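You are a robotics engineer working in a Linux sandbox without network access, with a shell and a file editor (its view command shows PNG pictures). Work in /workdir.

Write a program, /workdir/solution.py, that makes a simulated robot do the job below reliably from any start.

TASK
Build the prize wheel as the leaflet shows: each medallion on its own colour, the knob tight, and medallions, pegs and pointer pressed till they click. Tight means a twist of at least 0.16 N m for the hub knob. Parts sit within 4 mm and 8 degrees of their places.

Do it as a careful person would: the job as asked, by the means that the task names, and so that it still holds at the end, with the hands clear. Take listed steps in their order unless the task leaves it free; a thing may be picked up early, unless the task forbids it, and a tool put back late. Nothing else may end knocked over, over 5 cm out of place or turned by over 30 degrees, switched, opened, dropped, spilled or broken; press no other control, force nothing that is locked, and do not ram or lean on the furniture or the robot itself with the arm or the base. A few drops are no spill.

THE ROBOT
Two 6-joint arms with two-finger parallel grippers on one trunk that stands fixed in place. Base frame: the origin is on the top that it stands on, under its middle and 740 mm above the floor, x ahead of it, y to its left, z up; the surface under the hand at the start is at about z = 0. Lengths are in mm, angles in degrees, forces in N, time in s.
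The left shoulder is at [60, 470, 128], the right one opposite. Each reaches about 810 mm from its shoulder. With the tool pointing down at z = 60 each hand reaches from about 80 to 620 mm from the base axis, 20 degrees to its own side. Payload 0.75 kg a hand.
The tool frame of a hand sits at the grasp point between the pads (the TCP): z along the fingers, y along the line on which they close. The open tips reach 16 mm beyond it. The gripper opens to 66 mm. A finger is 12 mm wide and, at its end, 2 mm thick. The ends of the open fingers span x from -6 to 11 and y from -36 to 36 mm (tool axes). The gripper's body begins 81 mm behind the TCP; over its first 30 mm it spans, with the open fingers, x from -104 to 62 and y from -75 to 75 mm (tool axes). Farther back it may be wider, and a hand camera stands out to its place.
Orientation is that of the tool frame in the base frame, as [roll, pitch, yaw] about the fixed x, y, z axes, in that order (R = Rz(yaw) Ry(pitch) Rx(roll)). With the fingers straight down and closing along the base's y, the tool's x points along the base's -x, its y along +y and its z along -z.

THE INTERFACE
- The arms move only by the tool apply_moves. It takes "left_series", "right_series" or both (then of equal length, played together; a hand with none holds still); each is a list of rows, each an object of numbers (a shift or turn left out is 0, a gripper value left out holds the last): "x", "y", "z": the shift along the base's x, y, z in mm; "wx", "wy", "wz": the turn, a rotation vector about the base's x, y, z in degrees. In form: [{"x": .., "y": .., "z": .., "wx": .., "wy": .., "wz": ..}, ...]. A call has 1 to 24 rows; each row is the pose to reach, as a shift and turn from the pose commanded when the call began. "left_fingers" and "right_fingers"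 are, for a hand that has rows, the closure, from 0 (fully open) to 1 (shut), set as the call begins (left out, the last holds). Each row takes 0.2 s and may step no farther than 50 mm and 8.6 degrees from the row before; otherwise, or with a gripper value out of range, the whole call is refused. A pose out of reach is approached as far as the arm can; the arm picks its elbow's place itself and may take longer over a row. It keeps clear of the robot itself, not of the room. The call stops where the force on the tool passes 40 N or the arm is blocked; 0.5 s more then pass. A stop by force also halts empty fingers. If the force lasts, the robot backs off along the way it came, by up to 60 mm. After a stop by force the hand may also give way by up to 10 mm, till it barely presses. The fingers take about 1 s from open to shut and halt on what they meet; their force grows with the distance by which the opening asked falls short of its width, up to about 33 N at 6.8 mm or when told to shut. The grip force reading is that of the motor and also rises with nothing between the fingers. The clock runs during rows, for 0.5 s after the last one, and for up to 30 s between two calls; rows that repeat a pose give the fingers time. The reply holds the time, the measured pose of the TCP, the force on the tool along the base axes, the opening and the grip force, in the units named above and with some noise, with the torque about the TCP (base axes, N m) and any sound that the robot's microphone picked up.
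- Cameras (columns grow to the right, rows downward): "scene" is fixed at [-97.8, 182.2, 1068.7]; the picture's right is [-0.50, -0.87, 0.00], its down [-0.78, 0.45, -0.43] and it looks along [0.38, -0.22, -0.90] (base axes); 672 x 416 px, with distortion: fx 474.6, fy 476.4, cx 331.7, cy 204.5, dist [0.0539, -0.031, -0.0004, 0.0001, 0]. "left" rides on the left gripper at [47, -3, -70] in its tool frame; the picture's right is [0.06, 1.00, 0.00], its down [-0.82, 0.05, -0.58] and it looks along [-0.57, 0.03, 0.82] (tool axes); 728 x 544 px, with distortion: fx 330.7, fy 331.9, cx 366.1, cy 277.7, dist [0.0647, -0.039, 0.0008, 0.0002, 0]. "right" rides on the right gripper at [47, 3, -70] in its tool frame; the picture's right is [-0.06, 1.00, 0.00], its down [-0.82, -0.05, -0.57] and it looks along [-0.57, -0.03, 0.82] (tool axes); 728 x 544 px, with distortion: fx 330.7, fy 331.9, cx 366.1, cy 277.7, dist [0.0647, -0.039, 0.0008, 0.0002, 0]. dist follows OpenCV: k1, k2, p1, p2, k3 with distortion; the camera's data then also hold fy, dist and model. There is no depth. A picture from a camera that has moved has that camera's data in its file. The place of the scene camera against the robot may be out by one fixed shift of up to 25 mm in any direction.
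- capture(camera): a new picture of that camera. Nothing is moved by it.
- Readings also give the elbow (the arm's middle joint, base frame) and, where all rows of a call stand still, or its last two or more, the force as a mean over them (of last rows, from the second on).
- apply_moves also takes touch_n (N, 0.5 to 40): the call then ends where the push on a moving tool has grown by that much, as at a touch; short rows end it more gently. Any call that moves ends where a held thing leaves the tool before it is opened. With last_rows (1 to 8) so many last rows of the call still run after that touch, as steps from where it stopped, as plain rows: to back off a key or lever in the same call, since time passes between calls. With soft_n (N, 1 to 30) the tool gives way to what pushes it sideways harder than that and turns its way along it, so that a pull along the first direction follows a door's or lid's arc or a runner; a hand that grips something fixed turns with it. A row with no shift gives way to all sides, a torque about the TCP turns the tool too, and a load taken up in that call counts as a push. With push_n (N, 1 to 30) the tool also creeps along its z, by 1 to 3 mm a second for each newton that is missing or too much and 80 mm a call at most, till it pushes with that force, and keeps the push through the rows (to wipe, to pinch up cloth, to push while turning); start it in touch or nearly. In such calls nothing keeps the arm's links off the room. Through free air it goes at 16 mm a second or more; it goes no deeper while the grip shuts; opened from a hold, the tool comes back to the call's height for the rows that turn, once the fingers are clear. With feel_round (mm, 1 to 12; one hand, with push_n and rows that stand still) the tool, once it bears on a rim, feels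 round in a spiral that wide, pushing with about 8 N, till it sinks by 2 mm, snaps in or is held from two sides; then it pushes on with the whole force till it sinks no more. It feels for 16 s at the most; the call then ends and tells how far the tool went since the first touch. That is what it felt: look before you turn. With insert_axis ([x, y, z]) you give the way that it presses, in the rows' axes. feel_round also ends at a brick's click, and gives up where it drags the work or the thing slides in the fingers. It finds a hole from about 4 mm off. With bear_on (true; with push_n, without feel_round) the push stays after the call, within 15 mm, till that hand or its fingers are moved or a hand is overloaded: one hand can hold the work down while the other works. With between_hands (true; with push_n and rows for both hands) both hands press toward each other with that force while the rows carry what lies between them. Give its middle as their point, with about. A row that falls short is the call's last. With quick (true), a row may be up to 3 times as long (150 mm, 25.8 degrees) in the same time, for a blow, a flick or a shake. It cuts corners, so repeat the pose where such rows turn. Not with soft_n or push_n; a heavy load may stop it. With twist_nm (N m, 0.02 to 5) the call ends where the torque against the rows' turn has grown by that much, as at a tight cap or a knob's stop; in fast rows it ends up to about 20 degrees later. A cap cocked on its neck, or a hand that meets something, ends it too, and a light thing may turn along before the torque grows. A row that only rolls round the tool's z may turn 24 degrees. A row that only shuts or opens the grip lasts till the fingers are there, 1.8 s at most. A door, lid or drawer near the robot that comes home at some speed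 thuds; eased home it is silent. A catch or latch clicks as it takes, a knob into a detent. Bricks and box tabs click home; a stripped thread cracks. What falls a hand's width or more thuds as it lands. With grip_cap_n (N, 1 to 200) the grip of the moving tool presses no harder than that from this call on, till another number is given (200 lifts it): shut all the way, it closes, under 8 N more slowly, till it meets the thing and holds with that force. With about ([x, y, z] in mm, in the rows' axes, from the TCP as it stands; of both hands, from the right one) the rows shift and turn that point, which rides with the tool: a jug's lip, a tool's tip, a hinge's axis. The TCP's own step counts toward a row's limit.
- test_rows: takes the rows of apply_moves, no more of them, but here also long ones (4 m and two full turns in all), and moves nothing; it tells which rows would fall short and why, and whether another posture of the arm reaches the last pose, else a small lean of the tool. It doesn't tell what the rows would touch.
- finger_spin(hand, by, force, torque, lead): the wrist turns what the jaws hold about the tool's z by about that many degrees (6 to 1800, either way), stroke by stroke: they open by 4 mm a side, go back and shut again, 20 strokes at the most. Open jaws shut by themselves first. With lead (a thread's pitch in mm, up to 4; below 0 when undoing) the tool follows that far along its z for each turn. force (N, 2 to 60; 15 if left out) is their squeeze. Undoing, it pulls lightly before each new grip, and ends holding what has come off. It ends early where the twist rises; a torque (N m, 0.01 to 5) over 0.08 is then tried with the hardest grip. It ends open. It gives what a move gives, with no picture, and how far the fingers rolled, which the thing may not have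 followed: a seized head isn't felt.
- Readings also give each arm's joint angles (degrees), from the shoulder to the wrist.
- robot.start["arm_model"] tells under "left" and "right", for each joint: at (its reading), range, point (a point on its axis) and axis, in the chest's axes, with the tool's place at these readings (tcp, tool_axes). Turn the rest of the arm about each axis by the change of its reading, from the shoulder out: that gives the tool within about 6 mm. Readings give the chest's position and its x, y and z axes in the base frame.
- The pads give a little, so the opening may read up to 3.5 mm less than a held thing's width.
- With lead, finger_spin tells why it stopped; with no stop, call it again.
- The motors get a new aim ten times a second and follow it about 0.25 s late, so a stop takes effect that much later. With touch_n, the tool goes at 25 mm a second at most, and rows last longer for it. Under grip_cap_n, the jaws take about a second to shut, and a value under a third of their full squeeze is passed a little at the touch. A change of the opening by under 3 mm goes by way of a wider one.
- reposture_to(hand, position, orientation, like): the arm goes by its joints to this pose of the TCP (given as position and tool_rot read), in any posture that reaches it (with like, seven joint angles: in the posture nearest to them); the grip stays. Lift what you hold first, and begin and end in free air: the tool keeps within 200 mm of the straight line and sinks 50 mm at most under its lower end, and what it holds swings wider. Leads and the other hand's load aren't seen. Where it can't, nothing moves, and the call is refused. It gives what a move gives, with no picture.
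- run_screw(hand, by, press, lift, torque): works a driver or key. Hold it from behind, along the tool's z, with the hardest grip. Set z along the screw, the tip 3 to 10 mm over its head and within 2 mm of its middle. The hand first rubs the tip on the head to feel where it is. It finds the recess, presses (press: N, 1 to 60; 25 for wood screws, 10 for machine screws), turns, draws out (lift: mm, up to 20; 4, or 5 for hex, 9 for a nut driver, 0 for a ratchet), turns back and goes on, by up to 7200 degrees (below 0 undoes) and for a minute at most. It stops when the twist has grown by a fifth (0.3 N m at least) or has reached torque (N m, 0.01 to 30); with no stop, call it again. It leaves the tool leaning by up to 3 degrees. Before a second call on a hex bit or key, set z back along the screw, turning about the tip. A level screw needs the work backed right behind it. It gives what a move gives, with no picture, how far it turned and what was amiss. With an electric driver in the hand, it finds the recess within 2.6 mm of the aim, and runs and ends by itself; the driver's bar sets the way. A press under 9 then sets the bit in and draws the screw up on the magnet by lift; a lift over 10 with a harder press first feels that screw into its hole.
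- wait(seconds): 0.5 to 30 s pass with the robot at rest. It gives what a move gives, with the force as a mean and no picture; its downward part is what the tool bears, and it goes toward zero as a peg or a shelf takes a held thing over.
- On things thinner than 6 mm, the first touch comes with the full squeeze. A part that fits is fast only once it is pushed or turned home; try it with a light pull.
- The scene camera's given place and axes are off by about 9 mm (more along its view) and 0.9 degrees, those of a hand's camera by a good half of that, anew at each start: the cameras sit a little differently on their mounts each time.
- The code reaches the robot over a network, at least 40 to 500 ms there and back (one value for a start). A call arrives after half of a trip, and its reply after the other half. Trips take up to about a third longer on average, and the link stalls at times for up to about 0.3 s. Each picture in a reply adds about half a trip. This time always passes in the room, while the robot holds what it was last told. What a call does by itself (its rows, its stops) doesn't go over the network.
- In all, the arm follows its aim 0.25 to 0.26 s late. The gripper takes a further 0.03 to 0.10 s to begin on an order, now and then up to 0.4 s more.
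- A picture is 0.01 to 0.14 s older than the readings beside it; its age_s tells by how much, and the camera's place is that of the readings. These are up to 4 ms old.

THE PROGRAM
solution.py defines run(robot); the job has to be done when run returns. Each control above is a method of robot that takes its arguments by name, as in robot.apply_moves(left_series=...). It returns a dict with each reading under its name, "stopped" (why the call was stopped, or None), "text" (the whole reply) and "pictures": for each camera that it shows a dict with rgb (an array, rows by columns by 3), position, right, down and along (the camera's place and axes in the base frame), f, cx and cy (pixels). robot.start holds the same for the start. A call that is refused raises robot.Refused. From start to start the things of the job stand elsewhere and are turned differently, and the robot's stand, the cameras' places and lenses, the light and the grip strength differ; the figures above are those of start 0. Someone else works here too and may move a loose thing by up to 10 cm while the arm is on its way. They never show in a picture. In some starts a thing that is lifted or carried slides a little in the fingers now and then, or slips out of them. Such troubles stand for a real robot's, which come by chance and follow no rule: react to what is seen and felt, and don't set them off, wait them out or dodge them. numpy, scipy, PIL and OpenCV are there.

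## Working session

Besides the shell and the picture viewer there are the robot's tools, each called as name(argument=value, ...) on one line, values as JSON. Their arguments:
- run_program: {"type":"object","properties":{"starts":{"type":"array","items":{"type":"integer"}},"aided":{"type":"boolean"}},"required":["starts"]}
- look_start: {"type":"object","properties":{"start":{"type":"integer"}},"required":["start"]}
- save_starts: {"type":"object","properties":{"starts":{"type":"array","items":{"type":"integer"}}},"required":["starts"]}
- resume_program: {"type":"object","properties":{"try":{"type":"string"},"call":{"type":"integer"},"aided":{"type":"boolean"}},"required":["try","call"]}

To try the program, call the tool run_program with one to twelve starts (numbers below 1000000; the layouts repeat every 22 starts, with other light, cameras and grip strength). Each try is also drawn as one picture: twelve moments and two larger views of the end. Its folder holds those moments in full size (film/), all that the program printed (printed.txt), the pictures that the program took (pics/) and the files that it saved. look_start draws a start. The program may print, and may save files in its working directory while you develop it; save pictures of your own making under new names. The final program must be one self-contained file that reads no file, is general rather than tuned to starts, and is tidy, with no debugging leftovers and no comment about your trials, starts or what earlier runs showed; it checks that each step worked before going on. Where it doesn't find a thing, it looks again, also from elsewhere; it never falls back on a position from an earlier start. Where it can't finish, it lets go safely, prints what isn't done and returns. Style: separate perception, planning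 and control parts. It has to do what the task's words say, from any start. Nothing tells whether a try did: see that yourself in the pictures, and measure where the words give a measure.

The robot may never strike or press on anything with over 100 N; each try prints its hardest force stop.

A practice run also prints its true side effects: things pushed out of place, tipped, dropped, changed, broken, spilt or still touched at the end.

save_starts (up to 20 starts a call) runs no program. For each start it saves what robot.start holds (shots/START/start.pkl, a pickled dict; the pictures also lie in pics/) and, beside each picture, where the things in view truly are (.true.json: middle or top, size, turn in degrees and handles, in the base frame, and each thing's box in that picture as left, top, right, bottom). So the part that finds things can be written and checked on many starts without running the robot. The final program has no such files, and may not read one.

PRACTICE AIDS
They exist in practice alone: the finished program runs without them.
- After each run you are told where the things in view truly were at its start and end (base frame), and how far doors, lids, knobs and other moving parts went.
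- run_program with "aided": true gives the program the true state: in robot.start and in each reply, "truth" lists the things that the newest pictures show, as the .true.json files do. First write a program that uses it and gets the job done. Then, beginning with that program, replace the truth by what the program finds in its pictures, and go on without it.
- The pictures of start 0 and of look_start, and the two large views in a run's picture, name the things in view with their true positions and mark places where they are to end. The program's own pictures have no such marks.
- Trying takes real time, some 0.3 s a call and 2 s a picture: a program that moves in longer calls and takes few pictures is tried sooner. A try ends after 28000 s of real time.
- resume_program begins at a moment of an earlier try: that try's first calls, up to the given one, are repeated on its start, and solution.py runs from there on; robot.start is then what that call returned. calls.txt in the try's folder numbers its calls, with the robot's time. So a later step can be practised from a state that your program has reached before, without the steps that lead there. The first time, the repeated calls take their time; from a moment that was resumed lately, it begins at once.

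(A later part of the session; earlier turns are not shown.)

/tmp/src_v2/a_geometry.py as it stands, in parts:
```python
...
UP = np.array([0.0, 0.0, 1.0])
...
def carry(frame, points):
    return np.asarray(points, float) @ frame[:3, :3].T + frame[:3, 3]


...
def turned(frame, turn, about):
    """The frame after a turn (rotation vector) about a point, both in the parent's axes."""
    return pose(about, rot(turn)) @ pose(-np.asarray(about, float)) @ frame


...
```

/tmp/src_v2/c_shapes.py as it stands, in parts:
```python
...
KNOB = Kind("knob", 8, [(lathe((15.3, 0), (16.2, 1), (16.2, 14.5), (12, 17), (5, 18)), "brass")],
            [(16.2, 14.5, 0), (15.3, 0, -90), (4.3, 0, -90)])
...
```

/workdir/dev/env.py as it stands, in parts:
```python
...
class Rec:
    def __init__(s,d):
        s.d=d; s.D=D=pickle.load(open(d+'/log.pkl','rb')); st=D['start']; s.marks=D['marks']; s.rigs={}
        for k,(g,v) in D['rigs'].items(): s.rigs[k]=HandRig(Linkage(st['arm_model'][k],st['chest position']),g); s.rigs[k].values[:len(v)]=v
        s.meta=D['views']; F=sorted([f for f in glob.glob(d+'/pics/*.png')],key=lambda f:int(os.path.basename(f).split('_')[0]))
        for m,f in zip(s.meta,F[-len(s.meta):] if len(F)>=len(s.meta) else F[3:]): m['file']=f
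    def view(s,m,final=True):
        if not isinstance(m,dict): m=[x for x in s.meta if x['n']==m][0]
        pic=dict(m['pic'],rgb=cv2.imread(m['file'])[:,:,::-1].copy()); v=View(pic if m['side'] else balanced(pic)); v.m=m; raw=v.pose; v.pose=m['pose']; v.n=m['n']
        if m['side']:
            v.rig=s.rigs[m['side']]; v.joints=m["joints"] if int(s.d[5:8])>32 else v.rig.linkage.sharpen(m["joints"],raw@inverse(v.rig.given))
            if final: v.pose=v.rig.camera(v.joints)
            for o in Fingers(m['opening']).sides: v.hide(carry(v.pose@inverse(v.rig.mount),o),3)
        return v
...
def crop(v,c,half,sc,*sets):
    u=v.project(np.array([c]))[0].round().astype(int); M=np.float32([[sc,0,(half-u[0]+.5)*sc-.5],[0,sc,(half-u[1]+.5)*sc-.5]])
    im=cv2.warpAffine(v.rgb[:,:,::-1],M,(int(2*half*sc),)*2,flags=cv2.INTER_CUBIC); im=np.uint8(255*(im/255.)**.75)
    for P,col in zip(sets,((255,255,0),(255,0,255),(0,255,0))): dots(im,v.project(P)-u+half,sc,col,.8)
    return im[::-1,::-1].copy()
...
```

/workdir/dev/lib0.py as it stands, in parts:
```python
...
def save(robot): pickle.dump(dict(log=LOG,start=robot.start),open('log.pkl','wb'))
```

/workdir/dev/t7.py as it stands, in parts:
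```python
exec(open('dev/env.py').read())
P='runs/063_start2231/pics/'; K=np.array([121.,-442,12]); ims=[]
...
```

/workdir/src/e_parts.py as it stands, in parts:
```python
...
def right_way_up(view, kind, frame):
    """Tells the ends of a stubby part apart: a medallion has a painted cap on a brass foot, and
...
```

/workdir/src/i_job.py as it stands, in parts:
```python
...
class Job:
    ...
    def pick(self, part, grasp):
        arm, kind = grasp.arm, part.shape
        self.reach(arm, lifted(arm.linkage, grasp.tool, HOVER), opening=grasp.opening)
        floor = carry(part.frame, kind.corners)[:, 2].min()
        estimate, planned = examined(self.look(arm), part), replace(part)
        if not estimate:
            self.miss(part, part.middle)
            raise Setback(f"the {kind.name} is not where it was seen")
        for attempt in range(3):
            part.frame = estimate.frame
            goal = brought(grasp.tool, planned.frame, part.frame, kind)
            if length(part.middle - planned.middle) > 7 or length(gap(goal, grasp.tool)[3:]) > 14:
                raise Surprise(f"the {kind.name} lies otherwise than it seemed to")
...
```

View /workdir/out/b.png

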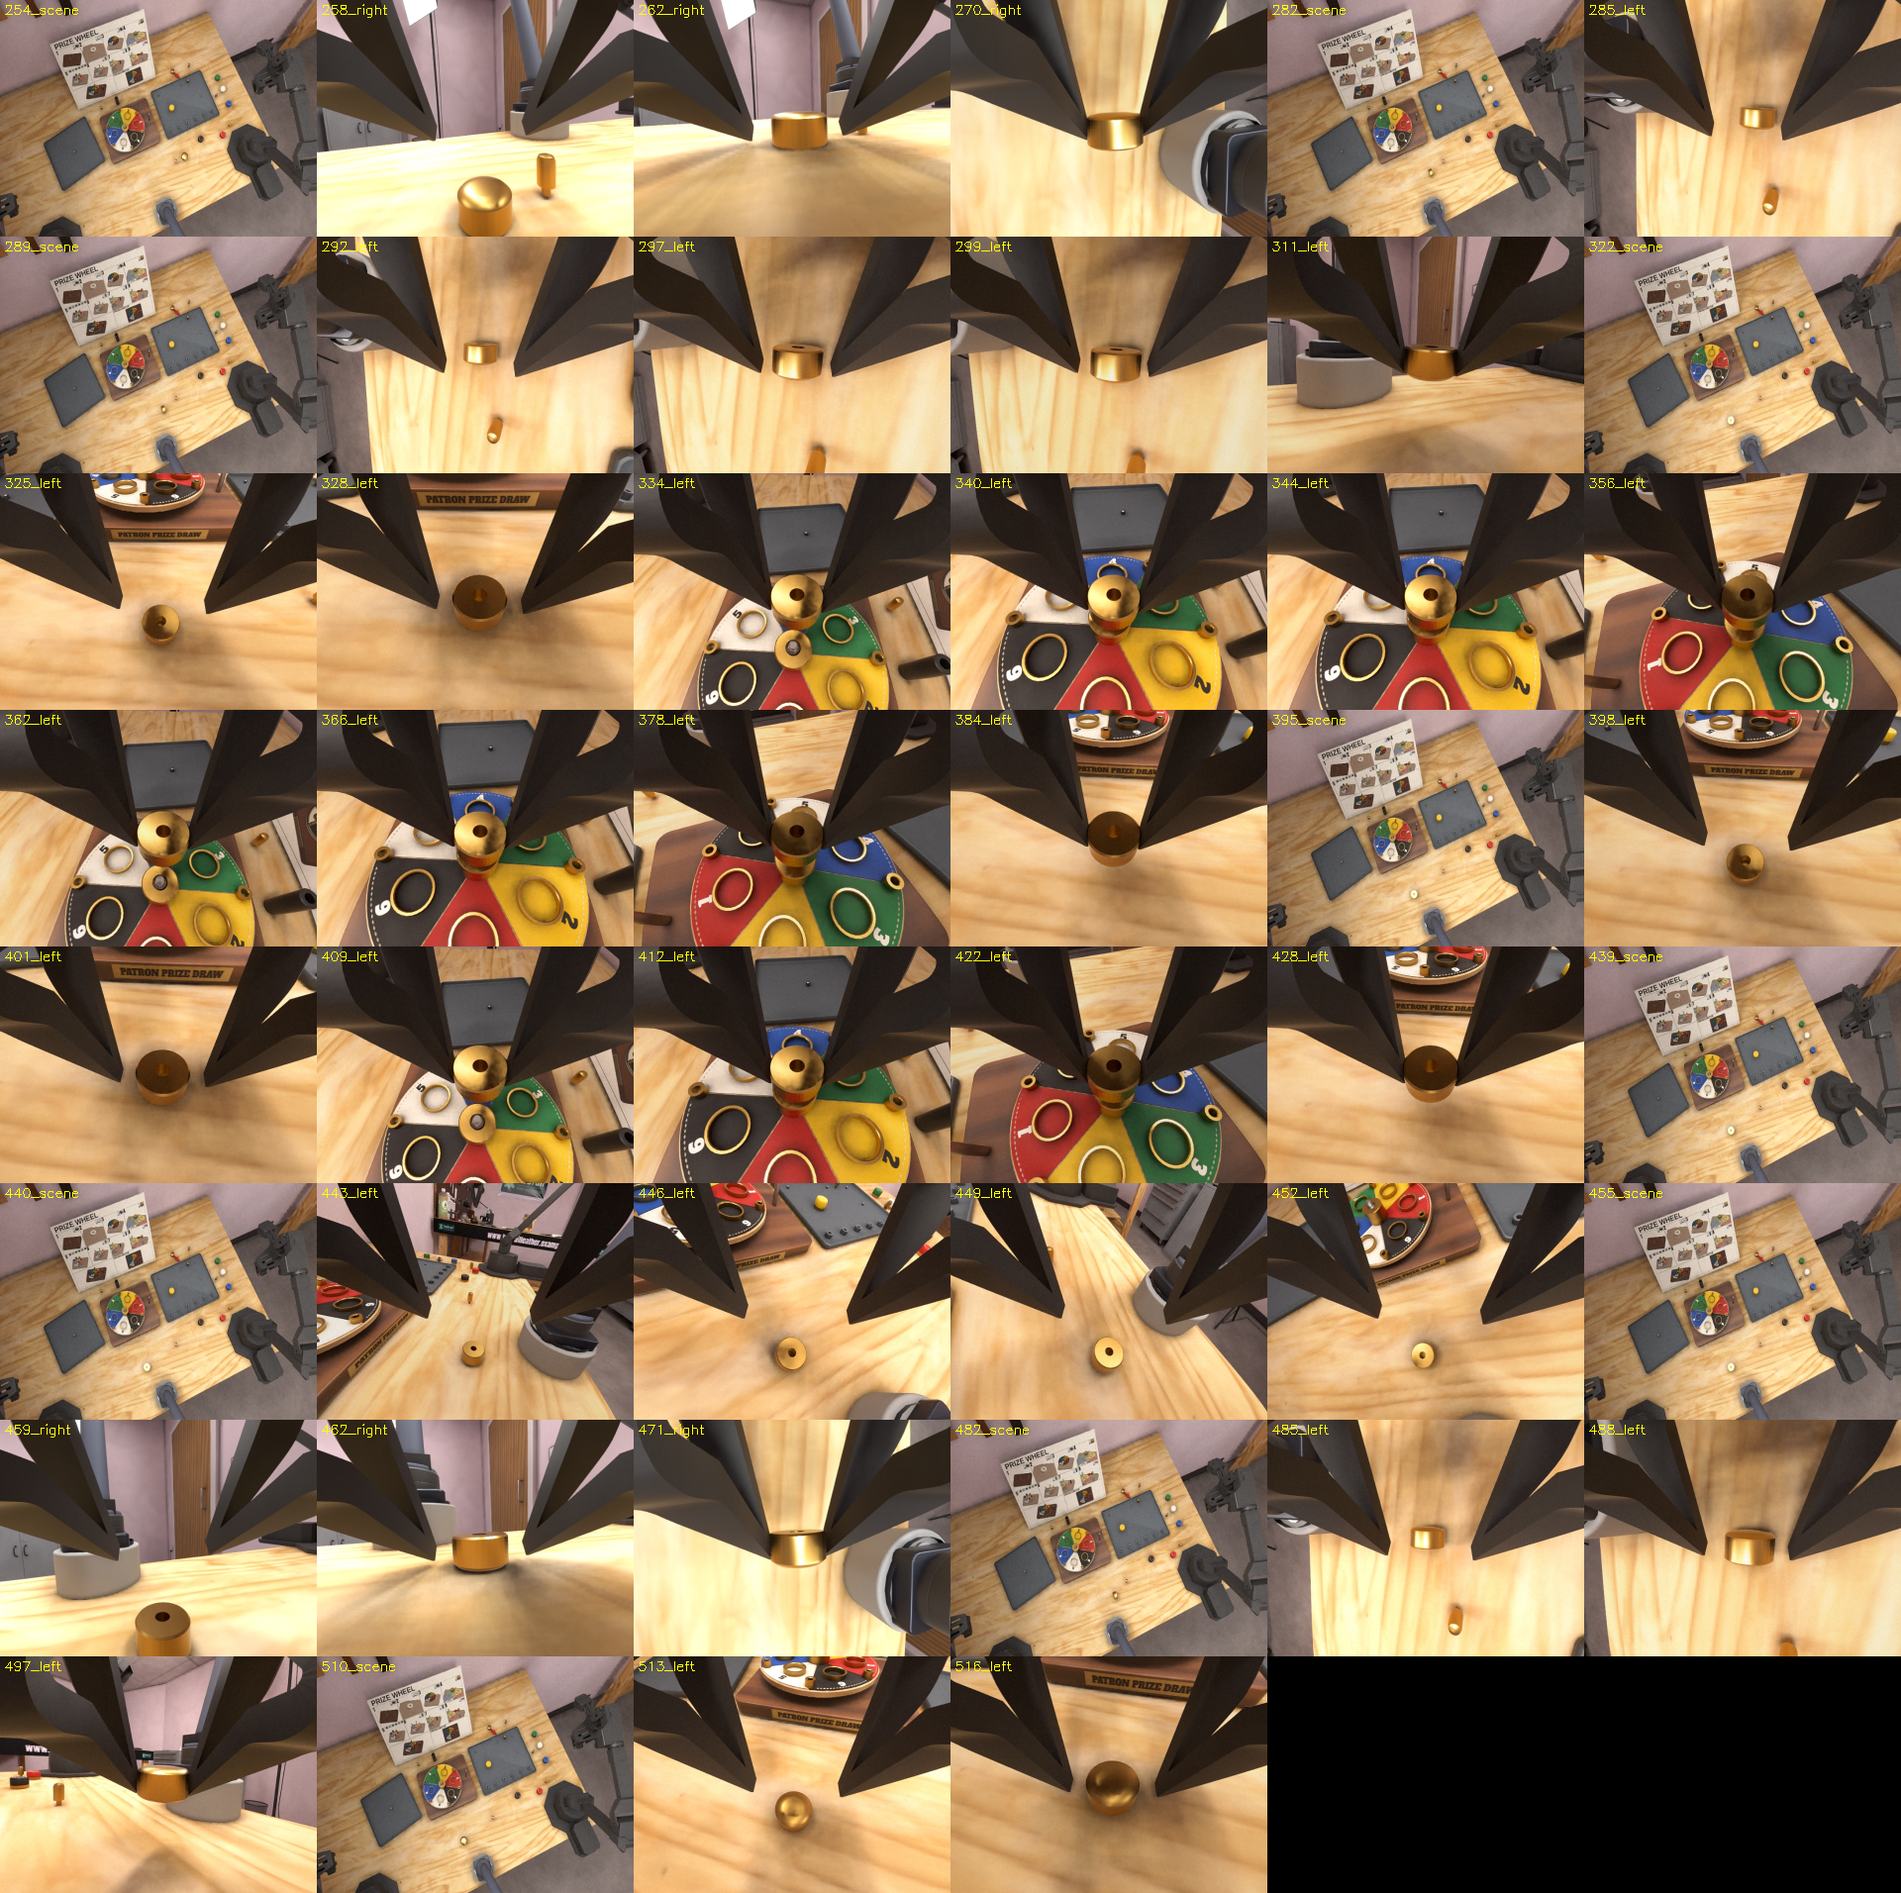

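View /workdir/out/a.png

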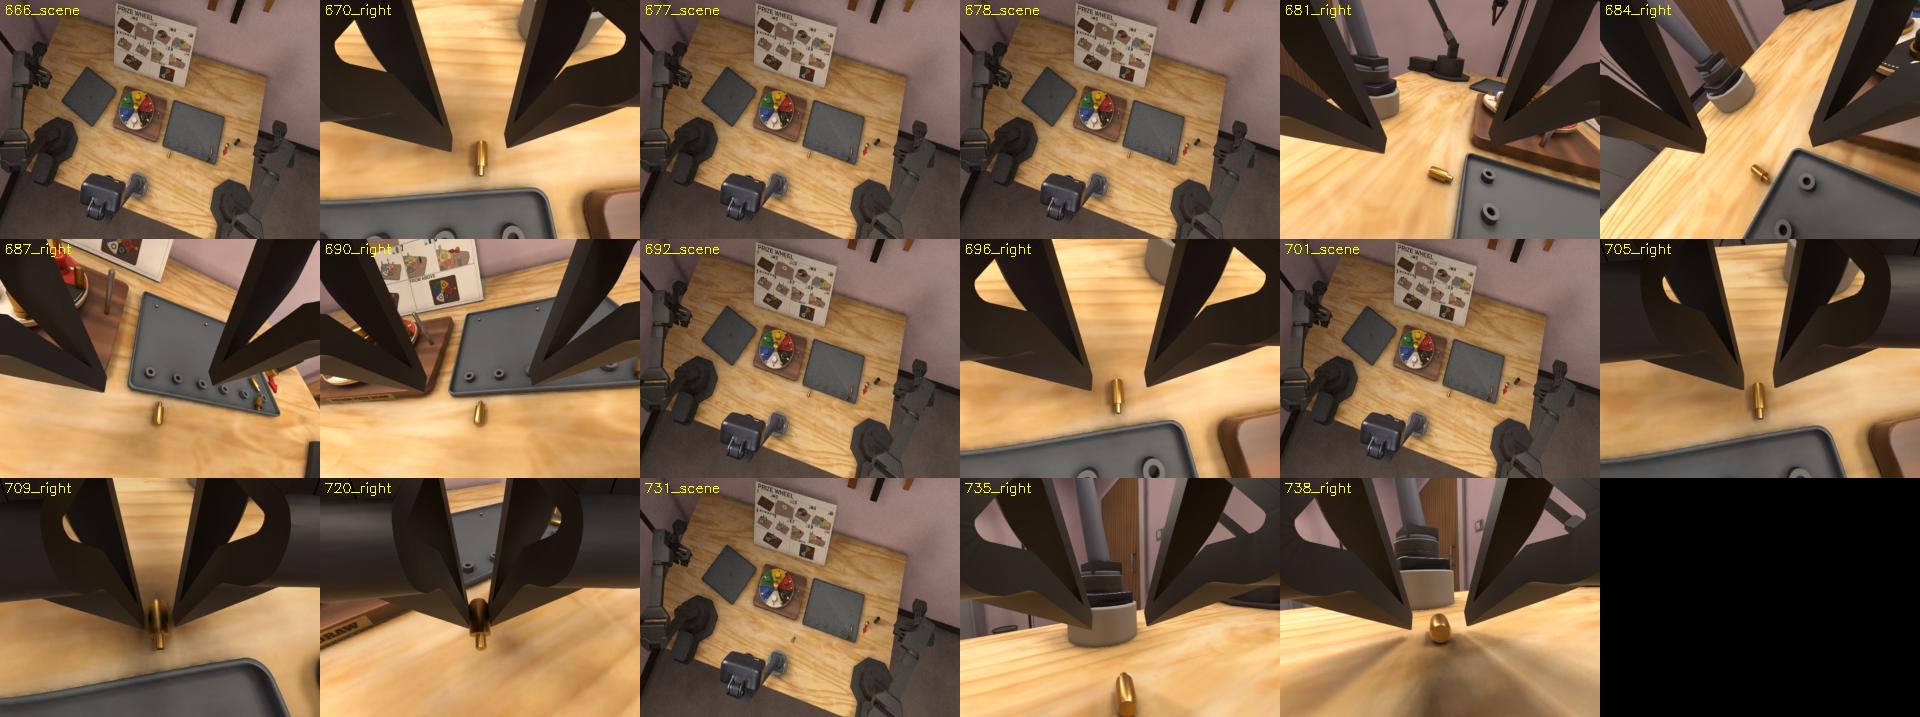

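```bash
cd /workdir; sed -n 1,178p src/e_parts.py; sed -n 219,262p src/d_vision.py
```

```text
# =============================================================================================
# Perception, third part: finding the small parts.
# =============================================================================================

SURE = .7  # the score above which a part needs no second look


def resting(kind, middle, yaw, tilt):
    """The pose of a part that stands (tilt 0), lies (90) or is upside down (180) on a spot."""
    frame = level(middle, yaw) @ pose(axes=rot([tilt, 0, 0])) @ pose(-UP * kind.height / 2)
    return shifted(frame, UP * (middle[2] - carry(frame, kind.corners)[:, 2].min()))


def match(view, kind, frame, shifts):
    """How well a picture shows a part at a pose after each shift, from 0 to 1.

    The part's colour has to fill its outline, and to end there in an edge on every side."""
    eye, middle = carry(inverse(frame), view.eye), carry(frame, UP * kind.height / 2)
    moves = (view.project(middle + shifts) - view.project(middle))[:, None]
    scores, sides = [], []
    for rows, (corners, colour) in zip(kind.outlines(eye, 2.5), kind.solids):
        if rows.shape[1]:
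            pixels, normals, _ = view.across(carry(frame, rows[0]), *(rows[1:] @ frame[:3, :3].T))
            normals *= max(view.focal[0] / length(eye) / 1.4, 1)
            core = (pixels + view.project(carry(frame, corners.mean(0)))) / 2
            inner, outer = (tone(sample(view.rgb, pixels + d * normals + moves)) for d in (-2, 1))
            inside, outside = (sample(view.likeness[colour], places + moves) / np.float32(255)
                               for places in (core, pixels + 3 * normals))
            scores.append([np.minimum(length(inner - outer) / .18, 1) * (1 - .6 * outside), inside])
            sides.append(np.maximum(unit(normals) @ spokes(8)[:, :2].T, 0) ** 4 + 1e-3)
    (edge, inside), sides = np.dstack(scores), np.vstack(sides)
    return np.prod(edge @ sides / sides.sum(0), 1) ** (1 / 8) * np.minimum(.25 + inside.mean(1), 1)


def locate(views, kind, frame, reach):
    """The best score over several pictures, and the pose for it, within `reach` on the level."""
    steps = np.arange(-reach, reach + .1, 1.25)
    shifts, scores = grid(steps, steps), []
    for view in views:
        score = match(view, kind, frame, shifts).reshape(len(steps), -1)
        scores.append((.2 * score + .8 * maximum_filter(score, 3)).ravel())
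    scores = np.sum(scores, 0) / (len(views) + .2)
    return scores.max(), shifted(frame, shifts[scores.argmax()])


def visible(view, points, space):
    """Which points a picture shows from near enough, with nothing large in the way."""
    sights = view.eye - points
    seen = view.shows(view.project(points)) & (length(sights) < 400) & (unit(sights)[:, 2] > .45)
    for way in (6, 16, 32, 60, 100):
        seen[seen] = space.distance((points + unit(sights) * way)[seen]) > 0
    return seen


def identify(views, kind, spot):
    """The best score and pose for a part near a spot on the floor, however it rests there."""
    found = []
    for tilt in (0, 90, 180):
        reach = 15 if kind is KNOB else 12.5 if tilt == 90 else 7.5
        found += [locate(views, kind, resting(kind, spot, yaw, tilt), reach)
                  for yaw in range(0, 360, 15 if tilt == 90 or kind is POINTER else 360)]
        best = max(found, key=lambda option: option[0] * (1 + .04 * option[1][2, 2]))
        if not .15 < best[0] < .75 or kind in (POINTER, BEARING):
            break
    return best


def peaks(cells, strength, least, apart):
    chosen = (strength == maximum_filter(strength, apart)) & (strength > least)
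    return cells[chosen][np.argsort(-strength[chosen])]


def blobs(views, kind, cells, seen):
    """The cells of a 4 mm map above which a patch of a part's colour stands out, best first."""
    points, strength = cells.reshape(-1, 3), 0
    for rise in (min(kind.radius, .6 * kind.height), .7 * kind.height):
        total = np.zeros(len(points))
        for view, shown in zip(views, seen):
            pixels = view.project(points[shown] + UP * rise)
            total[shown] += sample(view.likeness[kind.colour], pixels)
        layer = (total / (np.sum(seen, 0) + .3) / 255).reshape(cells.shape[:2])
        for size in (.8, 1.6, 3.2):
            strength = np.maximum(strength, gaussian_filter(layer, size) - gaussian_filter(layer, 4 * size))
    return peaks(cells, strength, .2, 5)


def changes(before, after, cells):
    """The cells of a 4 mm map at which two pictures of the scene camera differ, best first."""
    old, new = (tone(cv2.GaussianBlur(view.rgb, (0, 0), .8)) for view in (before, after))
    change = (new - old) * (before.clear & after.clear)[..., None]
    layer = sample(length(change - cv2.GaussianBlur(change, (0, 0), 12)), after.project(cells + 8 * UP))
    return peaks(cells, gaussian_filter(layer, 1.8) - gaussian_filter(layer, 6), .06, 11)


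def right_way_up(view, kind, frame):
    """Tells the ends of a stubby part apart: a medallion has a painted cap on a brass foot, and
    the knob is bored from below. Positive if a picture agrees with the pose, negative if not."""
    def painted(points):
        pixels = view.project(carry(frame, points))
        paint, brass = (sample(view.likeness[colour], pixels).mean() for colour in (kind.colour, "brass"))
        return (paint - brass) / 255

    eye, out, total = carry(inverse(frame), view.eye), spokes(24), 0
    for z, side in ((0, -1), (kind.height, 1)):
        facing = unit(eye - UP * z)[2] * side > .25
        if kind is KNOB and facing:
            bore = Edges(out * 4.3 + UP * z, np.cross(UP, out), out)
            total -= side * evidence(view, frame, bore, 2)[2].max(1).mean()
        if kind in MEDALLIONS:
            flank = out[out[:, :2] @ unit(eye[:2]) > .6] * kind.radius + UP * (z - 3.5 * side)
            total += side * (painted(flank) + 2 * facing * painted(out * 7 + UP * z)) / 3
    return total


def scrutinise(views, kind, spots):
    """Ways in which a part may rest, however tilted, about spots that several pictures show from
    near. For each, its merit (chiefly the share of its edges that are seen) and its pose."""
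    tilts = range(-135 if kind is POINTER else 0, 91 if kind in (BEARING, SPACER) else 181, 45)
    centred = pose([-.4 * kind.corners[:, 0].max() * (kind is POINTER), 0, 0])
    guesses = [locate(views, kind, resting(kind, spot, yaw, tilt) @ centred, 20)
               for spot in spots for tilt in tilts
               for yaw in range(0, 360, 30 if tilt % 180 or kind is POINTER else 360)]
    for _, frame in sorted(guesses, key=lambda guess: -guess[0])[:38 * len(spots)]:
        middle = pose(carry(frame, UP * kind.height / 2))
        for doubt in np.outer([1, .5], [2.5, 2.5, 3, 15, 15, 15]):
            estimate, shares = Estimate(frame, np.eye(6) / 100).loosened(middle, doubt), []
            for view in views:
                estimate = estimate.loosened(frame, 1, 1, 1, .3, .3, .3).refined(view, kind, 1)
                frame = estimate.frame
                shares.append((estimate.share, right_way_up(view, kind, frame)))
        share, upright = np.mean(shares, 0)
        yield share + .3 * upright + .03 * frame[2, 2] * (kind is PEG), frame


def settled(kind, frame, floor):
    """A measured pose, made level and set on the floor if it is nearly so."""
    axis = frame[:3, 2]
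    square = unit(axis * (UP if abs(axis[2]) > .7 else 1 - UP))
    if axis @ square > .99:
        frame = turned(frame, swing(axis, square), carry(frame, UP * kind.height / 2))
    air = carry(frame, kind.corners)[:, 2].min() - floor
    return shifted(frame, -UP * air) if abs(air) < 5 else frame


@dataclass(eq=False)
class Thing:
    """Something on the table, with the score of its detection."""
    shape: object
    frame: np.ndarray
    score: float = 1.0

    @property
    def middle(self):
        return carry(self.frame, UP * self.shape.height / 2)


def detect(views, kinds, cells, space):
    """Whatever looks like one of the parts on a map of the floor."""
    def sightings(kind):
        for spot in blobs(views, kind, cells, seen)[:50]:
            around = spot + lathe((kind.radius, 6), (kind.radius, kind.height))[::4]
            shown = {view: visible(view, around, space).mean() for view in views}
            useful = sorted((view for view in views if shown[view] > .7),
                            key=lambda view: length(view.eye - spot) / shown[view] ** 2)
            if useful:
                yield spot, *identify(useful[:5], kind, spot)

    seen = [visible(view, cells.reshape(-1, 3) + 9 * UP, space) for view in views]
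    for kind in kinds:
        for spot, score, frame in itertools.islice(sightings(kind), 30 if kind is PEG else 14):
            least = .33 if spot[2] < 10 else .5  # the wheel's own fittings resemble parts
            if score > least and space.distance(carry(frame, kind.corners) + 4 * UP).min() > -6:
                toppled = frame[2, 2] < .9 and kind is not PEG  # which only a close look makes sure
                yield Thing(kind, frame, score * (SURE if toppled else 1))




@dataclass
class Estimate:
    """A pose, the covariance of a nudge of it, and the share of edges that last bore it out."""
    frame: np.ndarray
    covariance: np.ndarray
    share: float = 0.0

    def at(self, place):
        """The estimate of a frame that is fixed to this one."""
        lever = transfer(np.eye(4), place)
        return Estimate(self.frame @ place, lever @ self.covariance @ lever.T, self.share)

    def loosened(self, centre, *deviations):
        """With further doubt, given as a nudge of another frame."""
        lever = transfer(centre, self.frame)
        return replace(self, covariance=self.covariance + lever @ variances(*deviations) @ lever.T)

    def updated(self, fit):
        information = np.linalg.inv(self.covariance) + fit.information
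        return Estimate(fit.frame, np.linalg.inv(information), fit.share)

    def refined(self, view, shape, count=6):
        """With what a picture tells about a small shape, fitted from several first guesses."""
        root = np.linalg.cholesky(self.covariance)
        tries = np.vstack([np.zeros(6), np.random.default_rng(0).normal(0, 1, (count - 1, 6))])
        fits = [align(view, shape, self.frame, self.covariance, (7, 4, 3, 2),
                      self.frame @ nudge(root @ draw)) for draw in tries]
        return self.updated(max(fits, key=lambda fit: fit.matched - np.sum(
            np.linalg.solve(root, offset(self.frame, fit.frame)) ** 2) / 2))


# =============================================================================================
# Perception, second part: where the cameras and the large things truly are.
# =============================================================================================

WOBBLE = (.4, .4, .4, .1, .1, .1)  # how far a calibrated camera's pose errs from picture to picture


class SceneRig:
    """The fixed camera. Its unknowns are a nudge of its given pose."""

    def __init__(self, view):
```

```bash
cd /workdir; cat > dev/t8.py <<'E'
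exec(open('dev/env.py').read())
out=[]
for d in sorted(glob.glob('runs/0[456]*')):
    if not os.path.exists(d+'/log.pkl'): continue
    try: R=Rec(d)
    except Exception as e: continue
    for n,tag,name,frame,share in R.D['fits']:
        if tag=='examined' and name=='knob' and share>.3:
            try: v=R.view(n,False)
            except Exception as e: continue
            f=turned(frame,frame[:3,0]*180,carry(frame,UP*KNOB.height/2))
            T=[t['tilt'] for t in v.m['truth'] or [] if 'knob' in t['name']]
            out.append('%s:%d u%.0f t%s %.2f'%(d[5:].replace('_start','/'),n,frame[2,2],T and int(T[0]),right_way_up(v,KNOB,frame)))
print('; '.join(out))
E
timeout 550 python3 dev/t8.py; grep -n "^KNOB\|^PEG" -A2 src/c_shapes.py; ls -d runs/*start221 runs/*_start1 runs/*start23 runs/*start45
```

```text
041/22:204 u1 t0 -0.14; 041/22:229 u1 t0 -0.01; 041/23:207 u1 t0 -0.00; 041/23:230 u1 t0 -0.03; 041/27:202 u1 t0 -0.02; 041/27:224 u1 t0 -0.01; 041/28:209 u1 t0 -0.00; 041/28:234 u1 t0 -0.01; 041/31:204 u1 t0 -0.01; 041/31:226 u1 t0 -0.01; 041/38:202 u1 t0 -0.01; 041/38:225 u1 t0 -0.01; 041/40:202 u1 t0 -0.01; 041/40:226 u1 t0 -0.00; 041/43:204 u1 t0 -0.01; 041/43:225 u1 t0 -0.00; 042/24:138 u1 t0 -0.01; 042/24:175 u1 t30 -0.07; 042/25:139 u1 t0 -0.00; 042/25:266 u1 t0 -0.00; 042/26:133 u1 t0 -0.00; 042/26:251 u1 t0 -0.01; 042/29:134 u1 t0 -0.00; 042/29:251 u1 t0 -0.00; 042/37:323 u1 t0 -0.02; 042/37:345 u1 t0 -0.01; 042/37:360 u1 t0 -0.01; 042/37:401 u1 t0 -0.00; 042/45:203 u1 t0 -0.00; 042/45:225 u1 t0 -0.00; 042/49:200 u1 t0 -0.07; 042/49:222 u1 t0 -0.03; 042/62:202 u1 t0 -0.00; 042/62:225 u1 t0 -0.01; 045/49:200 u1 t0 -0.07; 045/49:219 u1 t0 -0.11; 045/49:241 u1 t0 -0.06; 045/49:258 u1 t0 -0.04; 045/49:277 u1 t0 -0.06; 045/49:294 u1 t0 -0.07; 045/49:312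 u1 t0 -0.04; 045/49:334 u1 t0 -0.07; 045/49:354 u1 t0 -0.07; 045/49:373 u1 t0 -0.07; 045/49:392 u1 t0 -0.07; 046/49:200 u1 t0 -0.09; 046/49:219 u1 t0 -0.08; 046/49:242 u1 t0 -0.05; 046/49:262 u1 t0 -0.05; 046/49:284 u1 t0 -0.07; 046/49:307 u1 t0 -0.05; 046/49:327 u1 t0 -0.09; 046/49:346 u1 t0 -0.07; 046/49:365 u1 t0 -0.02; 046/49:387 u1 t0 -0.04; 046/49:405 u1 t0 -0.06; 046/49:424 u1 t0 -0.04; 046/49:448 u1 t0 -0.09; 047/2:202 u1 t0 -0.02; 047/37:203 u1 t0 -0.02; 047/51:204 u1 t0 -0.04; 047/52:206 u1 t0 -0.01; 047/57:197 u1 t0 -0.01; 052/19:449 u1 t0 -0.00; 052/19:485 u1 t0 -0.01; 052/19:510 u1 t0 -0.01; 052/526:270 u1 t0 -0.01; 052/526:342 u1 t0 -0.02; 052/559:284 u0 t0 0.00; 052/559:298 u0 t0 0.00; 052/559:480 u1 t0 -0.03; 052/559:516 u1 t0 -0.00; 052/559:539 u1 t0 -0.02; 053/103:258 u1 t0 -0.01; 053/103:283 u1 t0 -0.02; 053/108:221 u1 t0 -0.00; 053/120:223 u1 t0 -0.03; 053/120:248 u1 t0 -0.02; 053/131:213 u1 t0 -0.01; 053/131:234 u1 t0 -0.00; 053/142:218 u1 t0 -0.01; 053/142:242 u1 t0 -0.02; 053/153:205 u1 t0 -0.00; 053/153:231 u1 t0 -0.00; 053/2:207 u1 t0 -0.02; 053/37:212 u1 t0 -0.01; 053/37:237 u1 t0 -0.03; 053/559:335 u1 t0 -0.09; 053/559:464 u1 t0 -0.03; 053/559:486 u1 t0 -0.01; 053/6:221 u1 t0 -0.01; 053/6:245 u1 t0 -0.01; 054/220:214 u1 t0 -0.01; 054/220:239 u1 t0 -0.00; 054/221:219 u1 t0 -0.02; 054/221:244 u1 t0 -0.01; 054/223:312 u1 t0 -0.01; 054/223:337 u1 t0 -0.01; 054/224:220 u1 t0 -0.00; 054/224:245 u1 t0 -0.04; 054/225:206 u1 t0 -0.06; 054/225:229 u1 t0 -0.01; 054/227:345 u1 t0 -0.00; 054/227:370 u1 t0 -0.01; 054/228:335 u1 t0 -0.00; 054/228:358 u1 t0 -0.03; 054/231:201 u1 t0 -0.00; 054/231:226 u1 t0 -0.01; 054/232:197 u1 t0 -0.00; 054/232:224 u1 t0 -0.01; 054/241:213 u1 t0 -0.00; 054/241:235 u1 t0 -0.01; 057/661:242 u1 t0 -0.01; 057/661:266 u1 t0 -0.00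; 057/665:228 u1 t0 -0.07; 057/665:253 u1 t0 -0.04; 057/666:198 u1 t0 -0.00; 057/666:221 u1 t0 -0.00; 057/670:226 u1 t0 -0.02; 057/670:272 u1 t0 -0.02; 057/673:199 u1 t0 -0.02; 057/673:223 u1 t0 -0.03; 057/674:201 u1 t0 -0.00; 057/674:225 u1 t0 -0.03; 057/676:244 u1 t0 -0.03; 057/676:268 u1 t0 -0.06; 057/677:198 u1 t0 -0.00; 057/677:222 u1 t0 -0.01; 057/678:220 u1 t0 -0.01; 057/678:244 u1 t0 -0.03; 057/679:224 u1 t0 -0.00; 057/679:246 u1 t0 -0.02
234:KNOB = Kind("knob", 8, [(lathe((15.3, 0), (16.2, 1), (16.2, 14.5), (12, 17), (5, 18)), "brass")],
235-            [(16.2, 14.5, 0), (15.3, 0, -90), (4.3, 0, -90)])
236-MEDALLIONS = [Kind(name + " medallion", 17, [(lathe((13.05, 6.9), (13.05, 19.9), (12.1, 21)), name),
--
239:PEG = Kind("peg", 19, [(lathe((5.95, 8.7), (5.95, 26.7), (4.8, 30)), "brass"),
240-                      (lathe((1.6, 0), (2.7, 1.2), (2.7, 8.7)), "brass")], [(4.8, 30, 30)])
241-SPACER = Kind("spacer", 42, [(lathe((8.4, 0), (8.9, 1), (8.9, 57), (8.4, 58)), "black")],
runs/006_start1
runs/035_start1
runs/039_start1
runs/040_start1
runs/041_start23
runs/042_start45
runs/054_start221
```

```bash
cd /workdir; sed -n 262,434p src/d_vision.py
```

```text
    def __init__(self, view):
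        self.given = view.pose
        self.values, self.deviations = np.zeros(6), np.array([15, 15, 20, .8, .8, .8])

    def camera(self, joints):
        return self.given @ nudge(self.values)

    def sensitivity(self, joints):
        return np.eye(6)


class HandRig:
    """An arm with its camera. Unknown are each joint's offset and give, and the camera's seat."""

    SAG = np.array([0, 1.02, .58, .5, .5, 0])  # degrees for each unit of burden

    def __init__(self, linkage, mount):
        self.linkage, self.given = linkage, mount
        self.values = np.zeros(18)
        self.deviations = np.array([2.5, 1, 1, 4, 2, 2.5,
                                    .01, .3, .3, .3, .3, .01,
                                    4, 4, 8, .5, .5, .5])

    @property
    def mount(self):
        return self.given @ nudge(self.values[12:])

    def error(self, joints):
        """The true joint angles less their readings."""
        return self.values[:6] + self.values[6:12] * self.linkage.burden(joints)

    def order(self, joints):
        """The joint angles to command so that the arm balances at the given true ones."""
        return joints - self.error(joints) - self.SAG * self.linkage.burden(joints)

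    def camera(self, joints):
        """The camera's pose at these readings; without readings, its pose on the tool."""
        if joints is None:
            return self.mount
        return self.linkage.tool(joints + self.error(joints)) @ self.mount

    def sensitivity(self, joints):
        """The nudge of the camera for a unit change of each unknown."""
        if joints is None:
            return np.eye(18)[12:]
        motion = transfer(np.eye(4), self.mount) @ self.linkage.jacobian(joints + self.values[:6])
        return np.hstack([motion, motion * self.linkage.burden(joints), np.eye(6)])


class Landmark:
    """A thing of known shape. Its unknowns are a nudge of a first guess at its pose."""

    def __init__(self, shape, guess, deviations):
        self.shape, self.guess = shape, guess
        self.values, self.deviations = np.zeros(6), np.array(deviations, float)

    @property
    def frame(self):
        return self.guess @ nudge(self.values)


class Piece(Landmark):
    """A large thing on the table. Till it is found, it is sought about a place near a neighbour."""

    def __init__(self, shape, neighbour, place, yaw, spread, turn):
        super().__init__(shape, level(place, yaw), [30, 30, .2, .03, .03, 6])
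        self.neighbour, self.place, self.found = neighbour, self.guess, False
        self.spread = variances(spread, spread, 0, 0, 0, turn)

    def spot(self, view, doubt):
        """Takes as its guess the pose at which a picture shows its colours. Tells if there is one."""
        frame, score = search(view, self.shape, self.guess, self.spread + doubt)
        trace("spot", type(self.shape).__name__, round(score, 2), in_sight(view, self.shape, frame))  # DEV
        shown = score > .52 and in_sight(view, self.shape, frame) > 60
        if shown:
            self.guess = level([*frame[:2, 3], self.guess[2, 3]], heading(frame[:, 0]))
        return shown

    def expect(self):
        if self.neighbour and not self.found:
            self.guess = shifted(self.place, self.neighbour.frame[:3, 3] * [1, 1, 0])


def layout():
    """The base before the robot, the trays to its right and left, and the leaflet behind it."""
    base = Piece(BASE, None, (320, 50, 0), -90, 80, 10)
    wheel = Piece(WHEEL, base, (0, 300, 4), -90, 40, 70)
    return [base, Piece(PARTS_TRAY, base, (0, -300, 0), -90, 40, 10), wheel,
            Piece(WHEEL_TRAY, wheel, (0, 0, 0), 0, 8, 25), Piece(LEAFLET, base, (180, 0, 0), 0, 40, 5)]


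class Calibration:
    """Finds the unknowns of rigs and landmarks that best explain all sightings."""

    def __init__(self):
        self.slots, self.sightings = {}, []
        self.covariance = np.zeros((0, 0))
        self.pieces = [self.add(piece) for piece in layout()]

    def add(self, unknown):
        first = len(self.covariance)
        self.slots[unknown] = slice(first, first + len(unknown.values))
        self.covariance = block_diag(self.covariance, variances(unknown.deviations))
        return unknown

    def predict(self, rig, joints, landmark):
        """The landmark's pose in the camera's frame, and its nudge for each unknown."""
        relative = inverse(rig.camera(joints)) @ landmark.frame
        jacobian = np.zeros((6, len(self.covariance)))
        jacobian[:, self.slots[landmark]] = np.eye(6)
        jacobian[:, self.slots[rig]] = -transfer(np.eye(4), relative) @ rig.sensitivity(joints)
        return relative, jacobian

    def note(self, view, joints, landmark, fit, wobble):
        relative = inverse(view.pose) @ fit.frame
        information = np.linalg.solve(np.eye(6) + fit.information @ wobble, fit.information)
        self.sightings.append((view.rig, joints, landmark, relative, information))
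        self.solve()
        view.pose = view.rig.camera(view.joints)

    def sight(self, view, piece):
        """Looks for a piece about where it should be, and learns from it if it is there."""
        def doubts():
            relative, jacobian = self.predict(view.rig, view.joints, piece)
            lever = transfer(np.eye(4), relative)
            return jacobian @ self.covariance @ jacobian.T, lever @ variances(WOBBLE) @ lever.T

        if piece.found or piece.spot(view, sum(doubts()) - variances(piece.deviations)):
            covariance, wobble = doubts()
            fit = recognise(view, piece.shape, piece.frame, covariance + 4 * wobble)
            if fit:
                piece.found = True
                self.note(view, view.joints, piece, fit, wobble)

    def sight_pieces(self, view, reach=np.inf):
        """Learns from the known pieces within reach, nearest first, and then seeks the others."""
        def distance(piece):
            return length(piece.frame[:3, 3] - view.eye)

        for piece in sorted(self.pieces, key=lambda piece: distance(piece) if piece.found else np.inf):
            piece.expect()
            if distance(piece) < reach and (piece.shape is not WHEEL_TRAY or piece.neighbour.found):
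                self.sight(view, piece)

    def sight_fingers(self, view, opening):
        """Learns how the camera sits on the hand from the fingers in its picture."""
        rig = view.rig
        lever = transfer(rig.mount, np.eye(4))
        covariance = lever @ variances(1.5 * rig.deviations[12:]) @ lever.T
        guess = view.pose @ inverse(rig.given)
        fit = max((align(view, Fingers(opening), guess, covariance, (50, 24, 12, 6, 3),
                         shifted(guess, view.pose[:3, 2] * depth))
                   for depth in (-18, -9, 0, 9, 18)), key=lambda fit: fit.matched)
        trace("fingers", view, fit)  # DEV
        if fit.share > .55:
            tool = self.add(Landmark(None, np.eye(4), [.2, .2, .2, .1, .1, .1]))
            self.note(view, None, tool, fit, np.zeros((6, 6)))
        return fit.share > .55

    def solve(self):
        prior = np.hstack([unknown.deviations for unknown in self.slots]) ** -2.0
        for stage in range(4):
            normal = np.diag(prior)
            pull = -prior * np.hstack([unknown.values for unknown in self.slots])
            for rig, joints, landmark, seen, information in self.sightings:
                relative, jacobian = self.predict(rig, joints, landmark)
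                miss = offset(relative, seen)
                weight = 1 / (1 + miss @ information @ miss / 15) if stage else 1
                normal += weight * jacobian.T @ information @ jacobian
                pull += weight * jacobian.T @ information @ miss
            self.covariance = np.linalg.inv(normal)
            for unknown, slot in self.slots.items():
                unknown.values = unknown.values + self.covariance[slot] @ pull
```

```bash
cd /workdir; md5sum solution.py /tmp/final_v3.py; wc -l solution.py; ls runs | grep 063; ls runs/063_start2222; ls runs/063_start2222/film
```

```text
8cd046d18cd011a6f325ddeb75452af7  solution.py
8cd046d18cd011a6f325ddeb75452af7  /tmp/final_v3.py
2687 solution.py
063_start2222
063_start2223
063_start2224
063_start2225
063_start2226
063_start2228
063_start2229
063_start2230
063_start2231
063_start2232
063_start2234
063_start2243
calls.txt
film
film.png
pics
printed.txt
solution.py
00_0s.png
01_98s.png
02_203s.png
03_472s.png
04_739s.png
05_879s.png
06_1167s.png
07_1362s.png
08_1568s.png
09_1717s.png
10_1909s.png
11_2123s.png
```

```bash
cd /workdir; python3 - <<'E'
from PIL import Image, ImageDraw
import glob
fs=sorted(glob.glob('runs/063_start*/film/11_*.png'))
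print([Image.open(f).size for f in fs][:2], Image.open('runs/063_start2222/film.png').size)
E
cat runs/063_start2231/printed.txt | head -30
```

```text
[(640, 400), (640, 400)] (1280, 1000)
setback: the knob is not where it was seen
setback: no knob is to be seen
setback: no knob is to be seen
setback: no knob is to be seen
gave up: too many setbacks
not done: a knob is not fitted
not done: a red medallion is not fitted
not done: a yellow medallion is not fitted
not done: a green medallion is not fitted
not done: a blue medallion is not fitted
not done: a white medallion is not fitted
not done: a black medallion is not fitted
not done: a peg is not fitted
not done: a peg is not fitted
not done: a peg is not fitted
not done: a peg is not fitted
not done: a peg is not fitted
not done: a peg is not fitted
not done: a spacer is not fitted
not done: a pointer is not fitted
not done: the knob is not tight
not done: the wheel and the pointer are not lined up
```

View /workdir/runs/063_start2222/film.png

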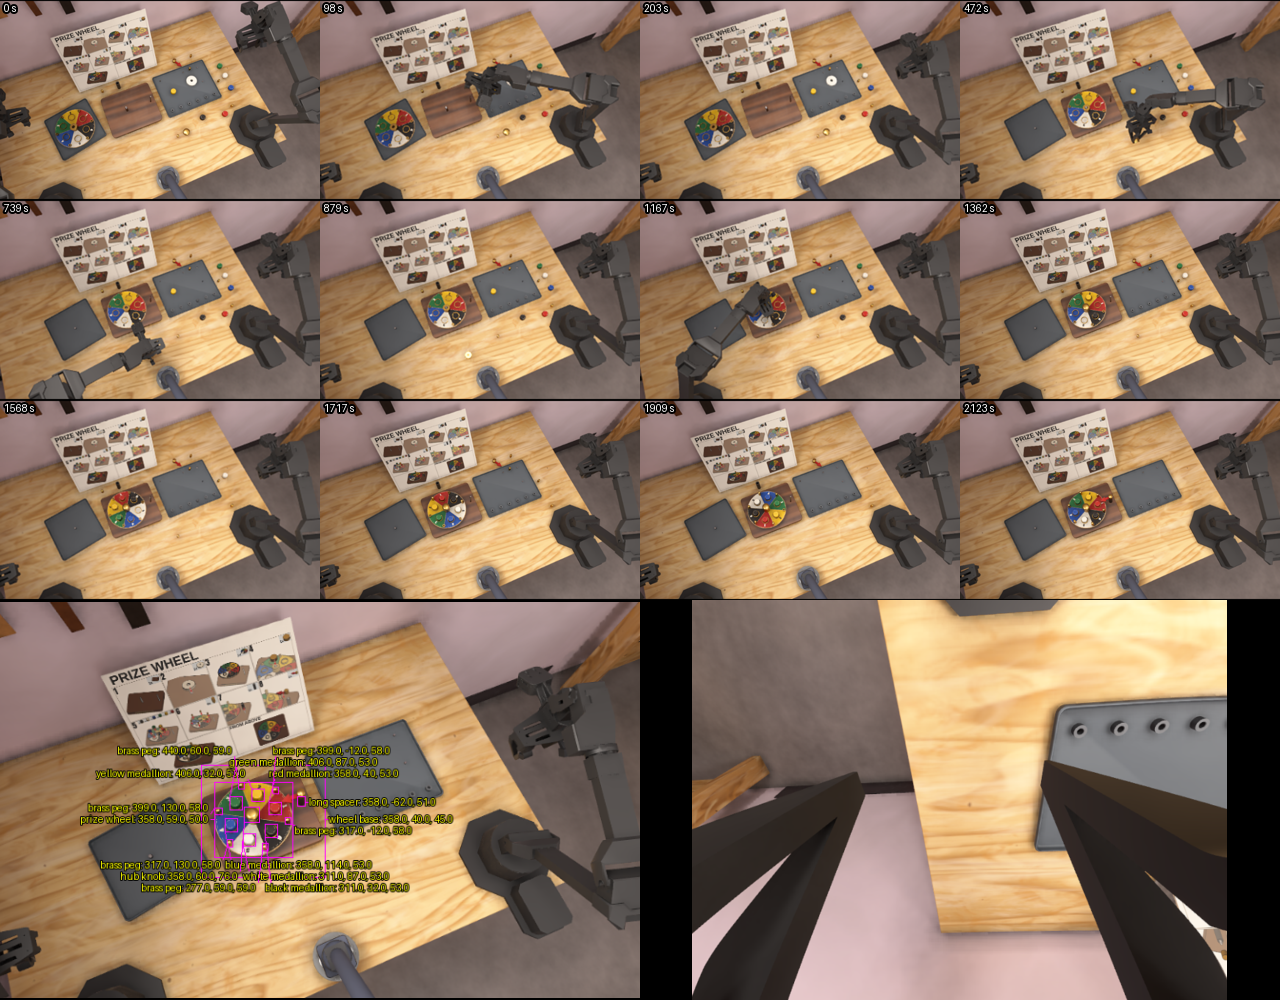

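```bash
cd /workdir; python3 - <<'E'
from PIL import Image, ImageDraw
import glob
fs=sorted(glob.glob('runs/063_start*/film/11_*.png'))
W,H=520,360
sheet=Image.new('RGB',(W*3,H*4))
for i,f in enumerate(fs):
    im=Image.open(f).convert('RGB').crop((70,70,530,390)).resize((W,H),Image.LANCZOS)
    ImageDraw.Draw(im).text((4,4),f.split('/')[1],fill=(255,255,0))
    sheet.paste(im,((i%3)*W,(i//3)*H))
sheet.save('out/end063.png')
E
for s in 2222 2223 2230 2232 2243; do echo == $s; cat runs/063_start$s/printed.txt; done
```

```text
== 2222
setback: the knob lies otherwise than it seemed to
setback: the left arm does not reach
setback: the left arm does not reach
setback: the left arm does not reach
the knob is twisted tight with 0.45 N m
the pointer is 0.2 degrees off its place
the prize wheel is built
== 2223
setback: stopped in row 9 (left hand): the held thing left the tool; the commanded pose is now the measured one
the knob is twisted tight with 0.32 N m
setback: the peg lies otherwise than it seemed to
setback: no hand can take the peg to its seat
setback: no hand can take the peg to its seat
setback: no hand can take the peg to its seat
setback: the peg lies otherwise than it seemed to
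setback: the pointer is not in the hand
setback: stopped in row 1 (right hand): the held thing left the tool; the commanded pose is now the measured one
the pointer is 0.2 degrees off its place
the prize wheel is built
== 2230
the knob is twisted tight with 0.34 N m
setback: the left hand does not get to its place
the pointer is 0.1 degrees off its place
the prize wheel is built
== 2232
the knob is twisted tight with 0.29 N m
setback: the black medallion is not where it was seen
the pointer is 0.1 degrees off its place
the prize wheel is built
== 2243
the knob is twisted tight with 0.35 N m
setback: the black medallion is not where it was seen
the pointer is 0.4 degrees off its place
the prize wheel is built
```

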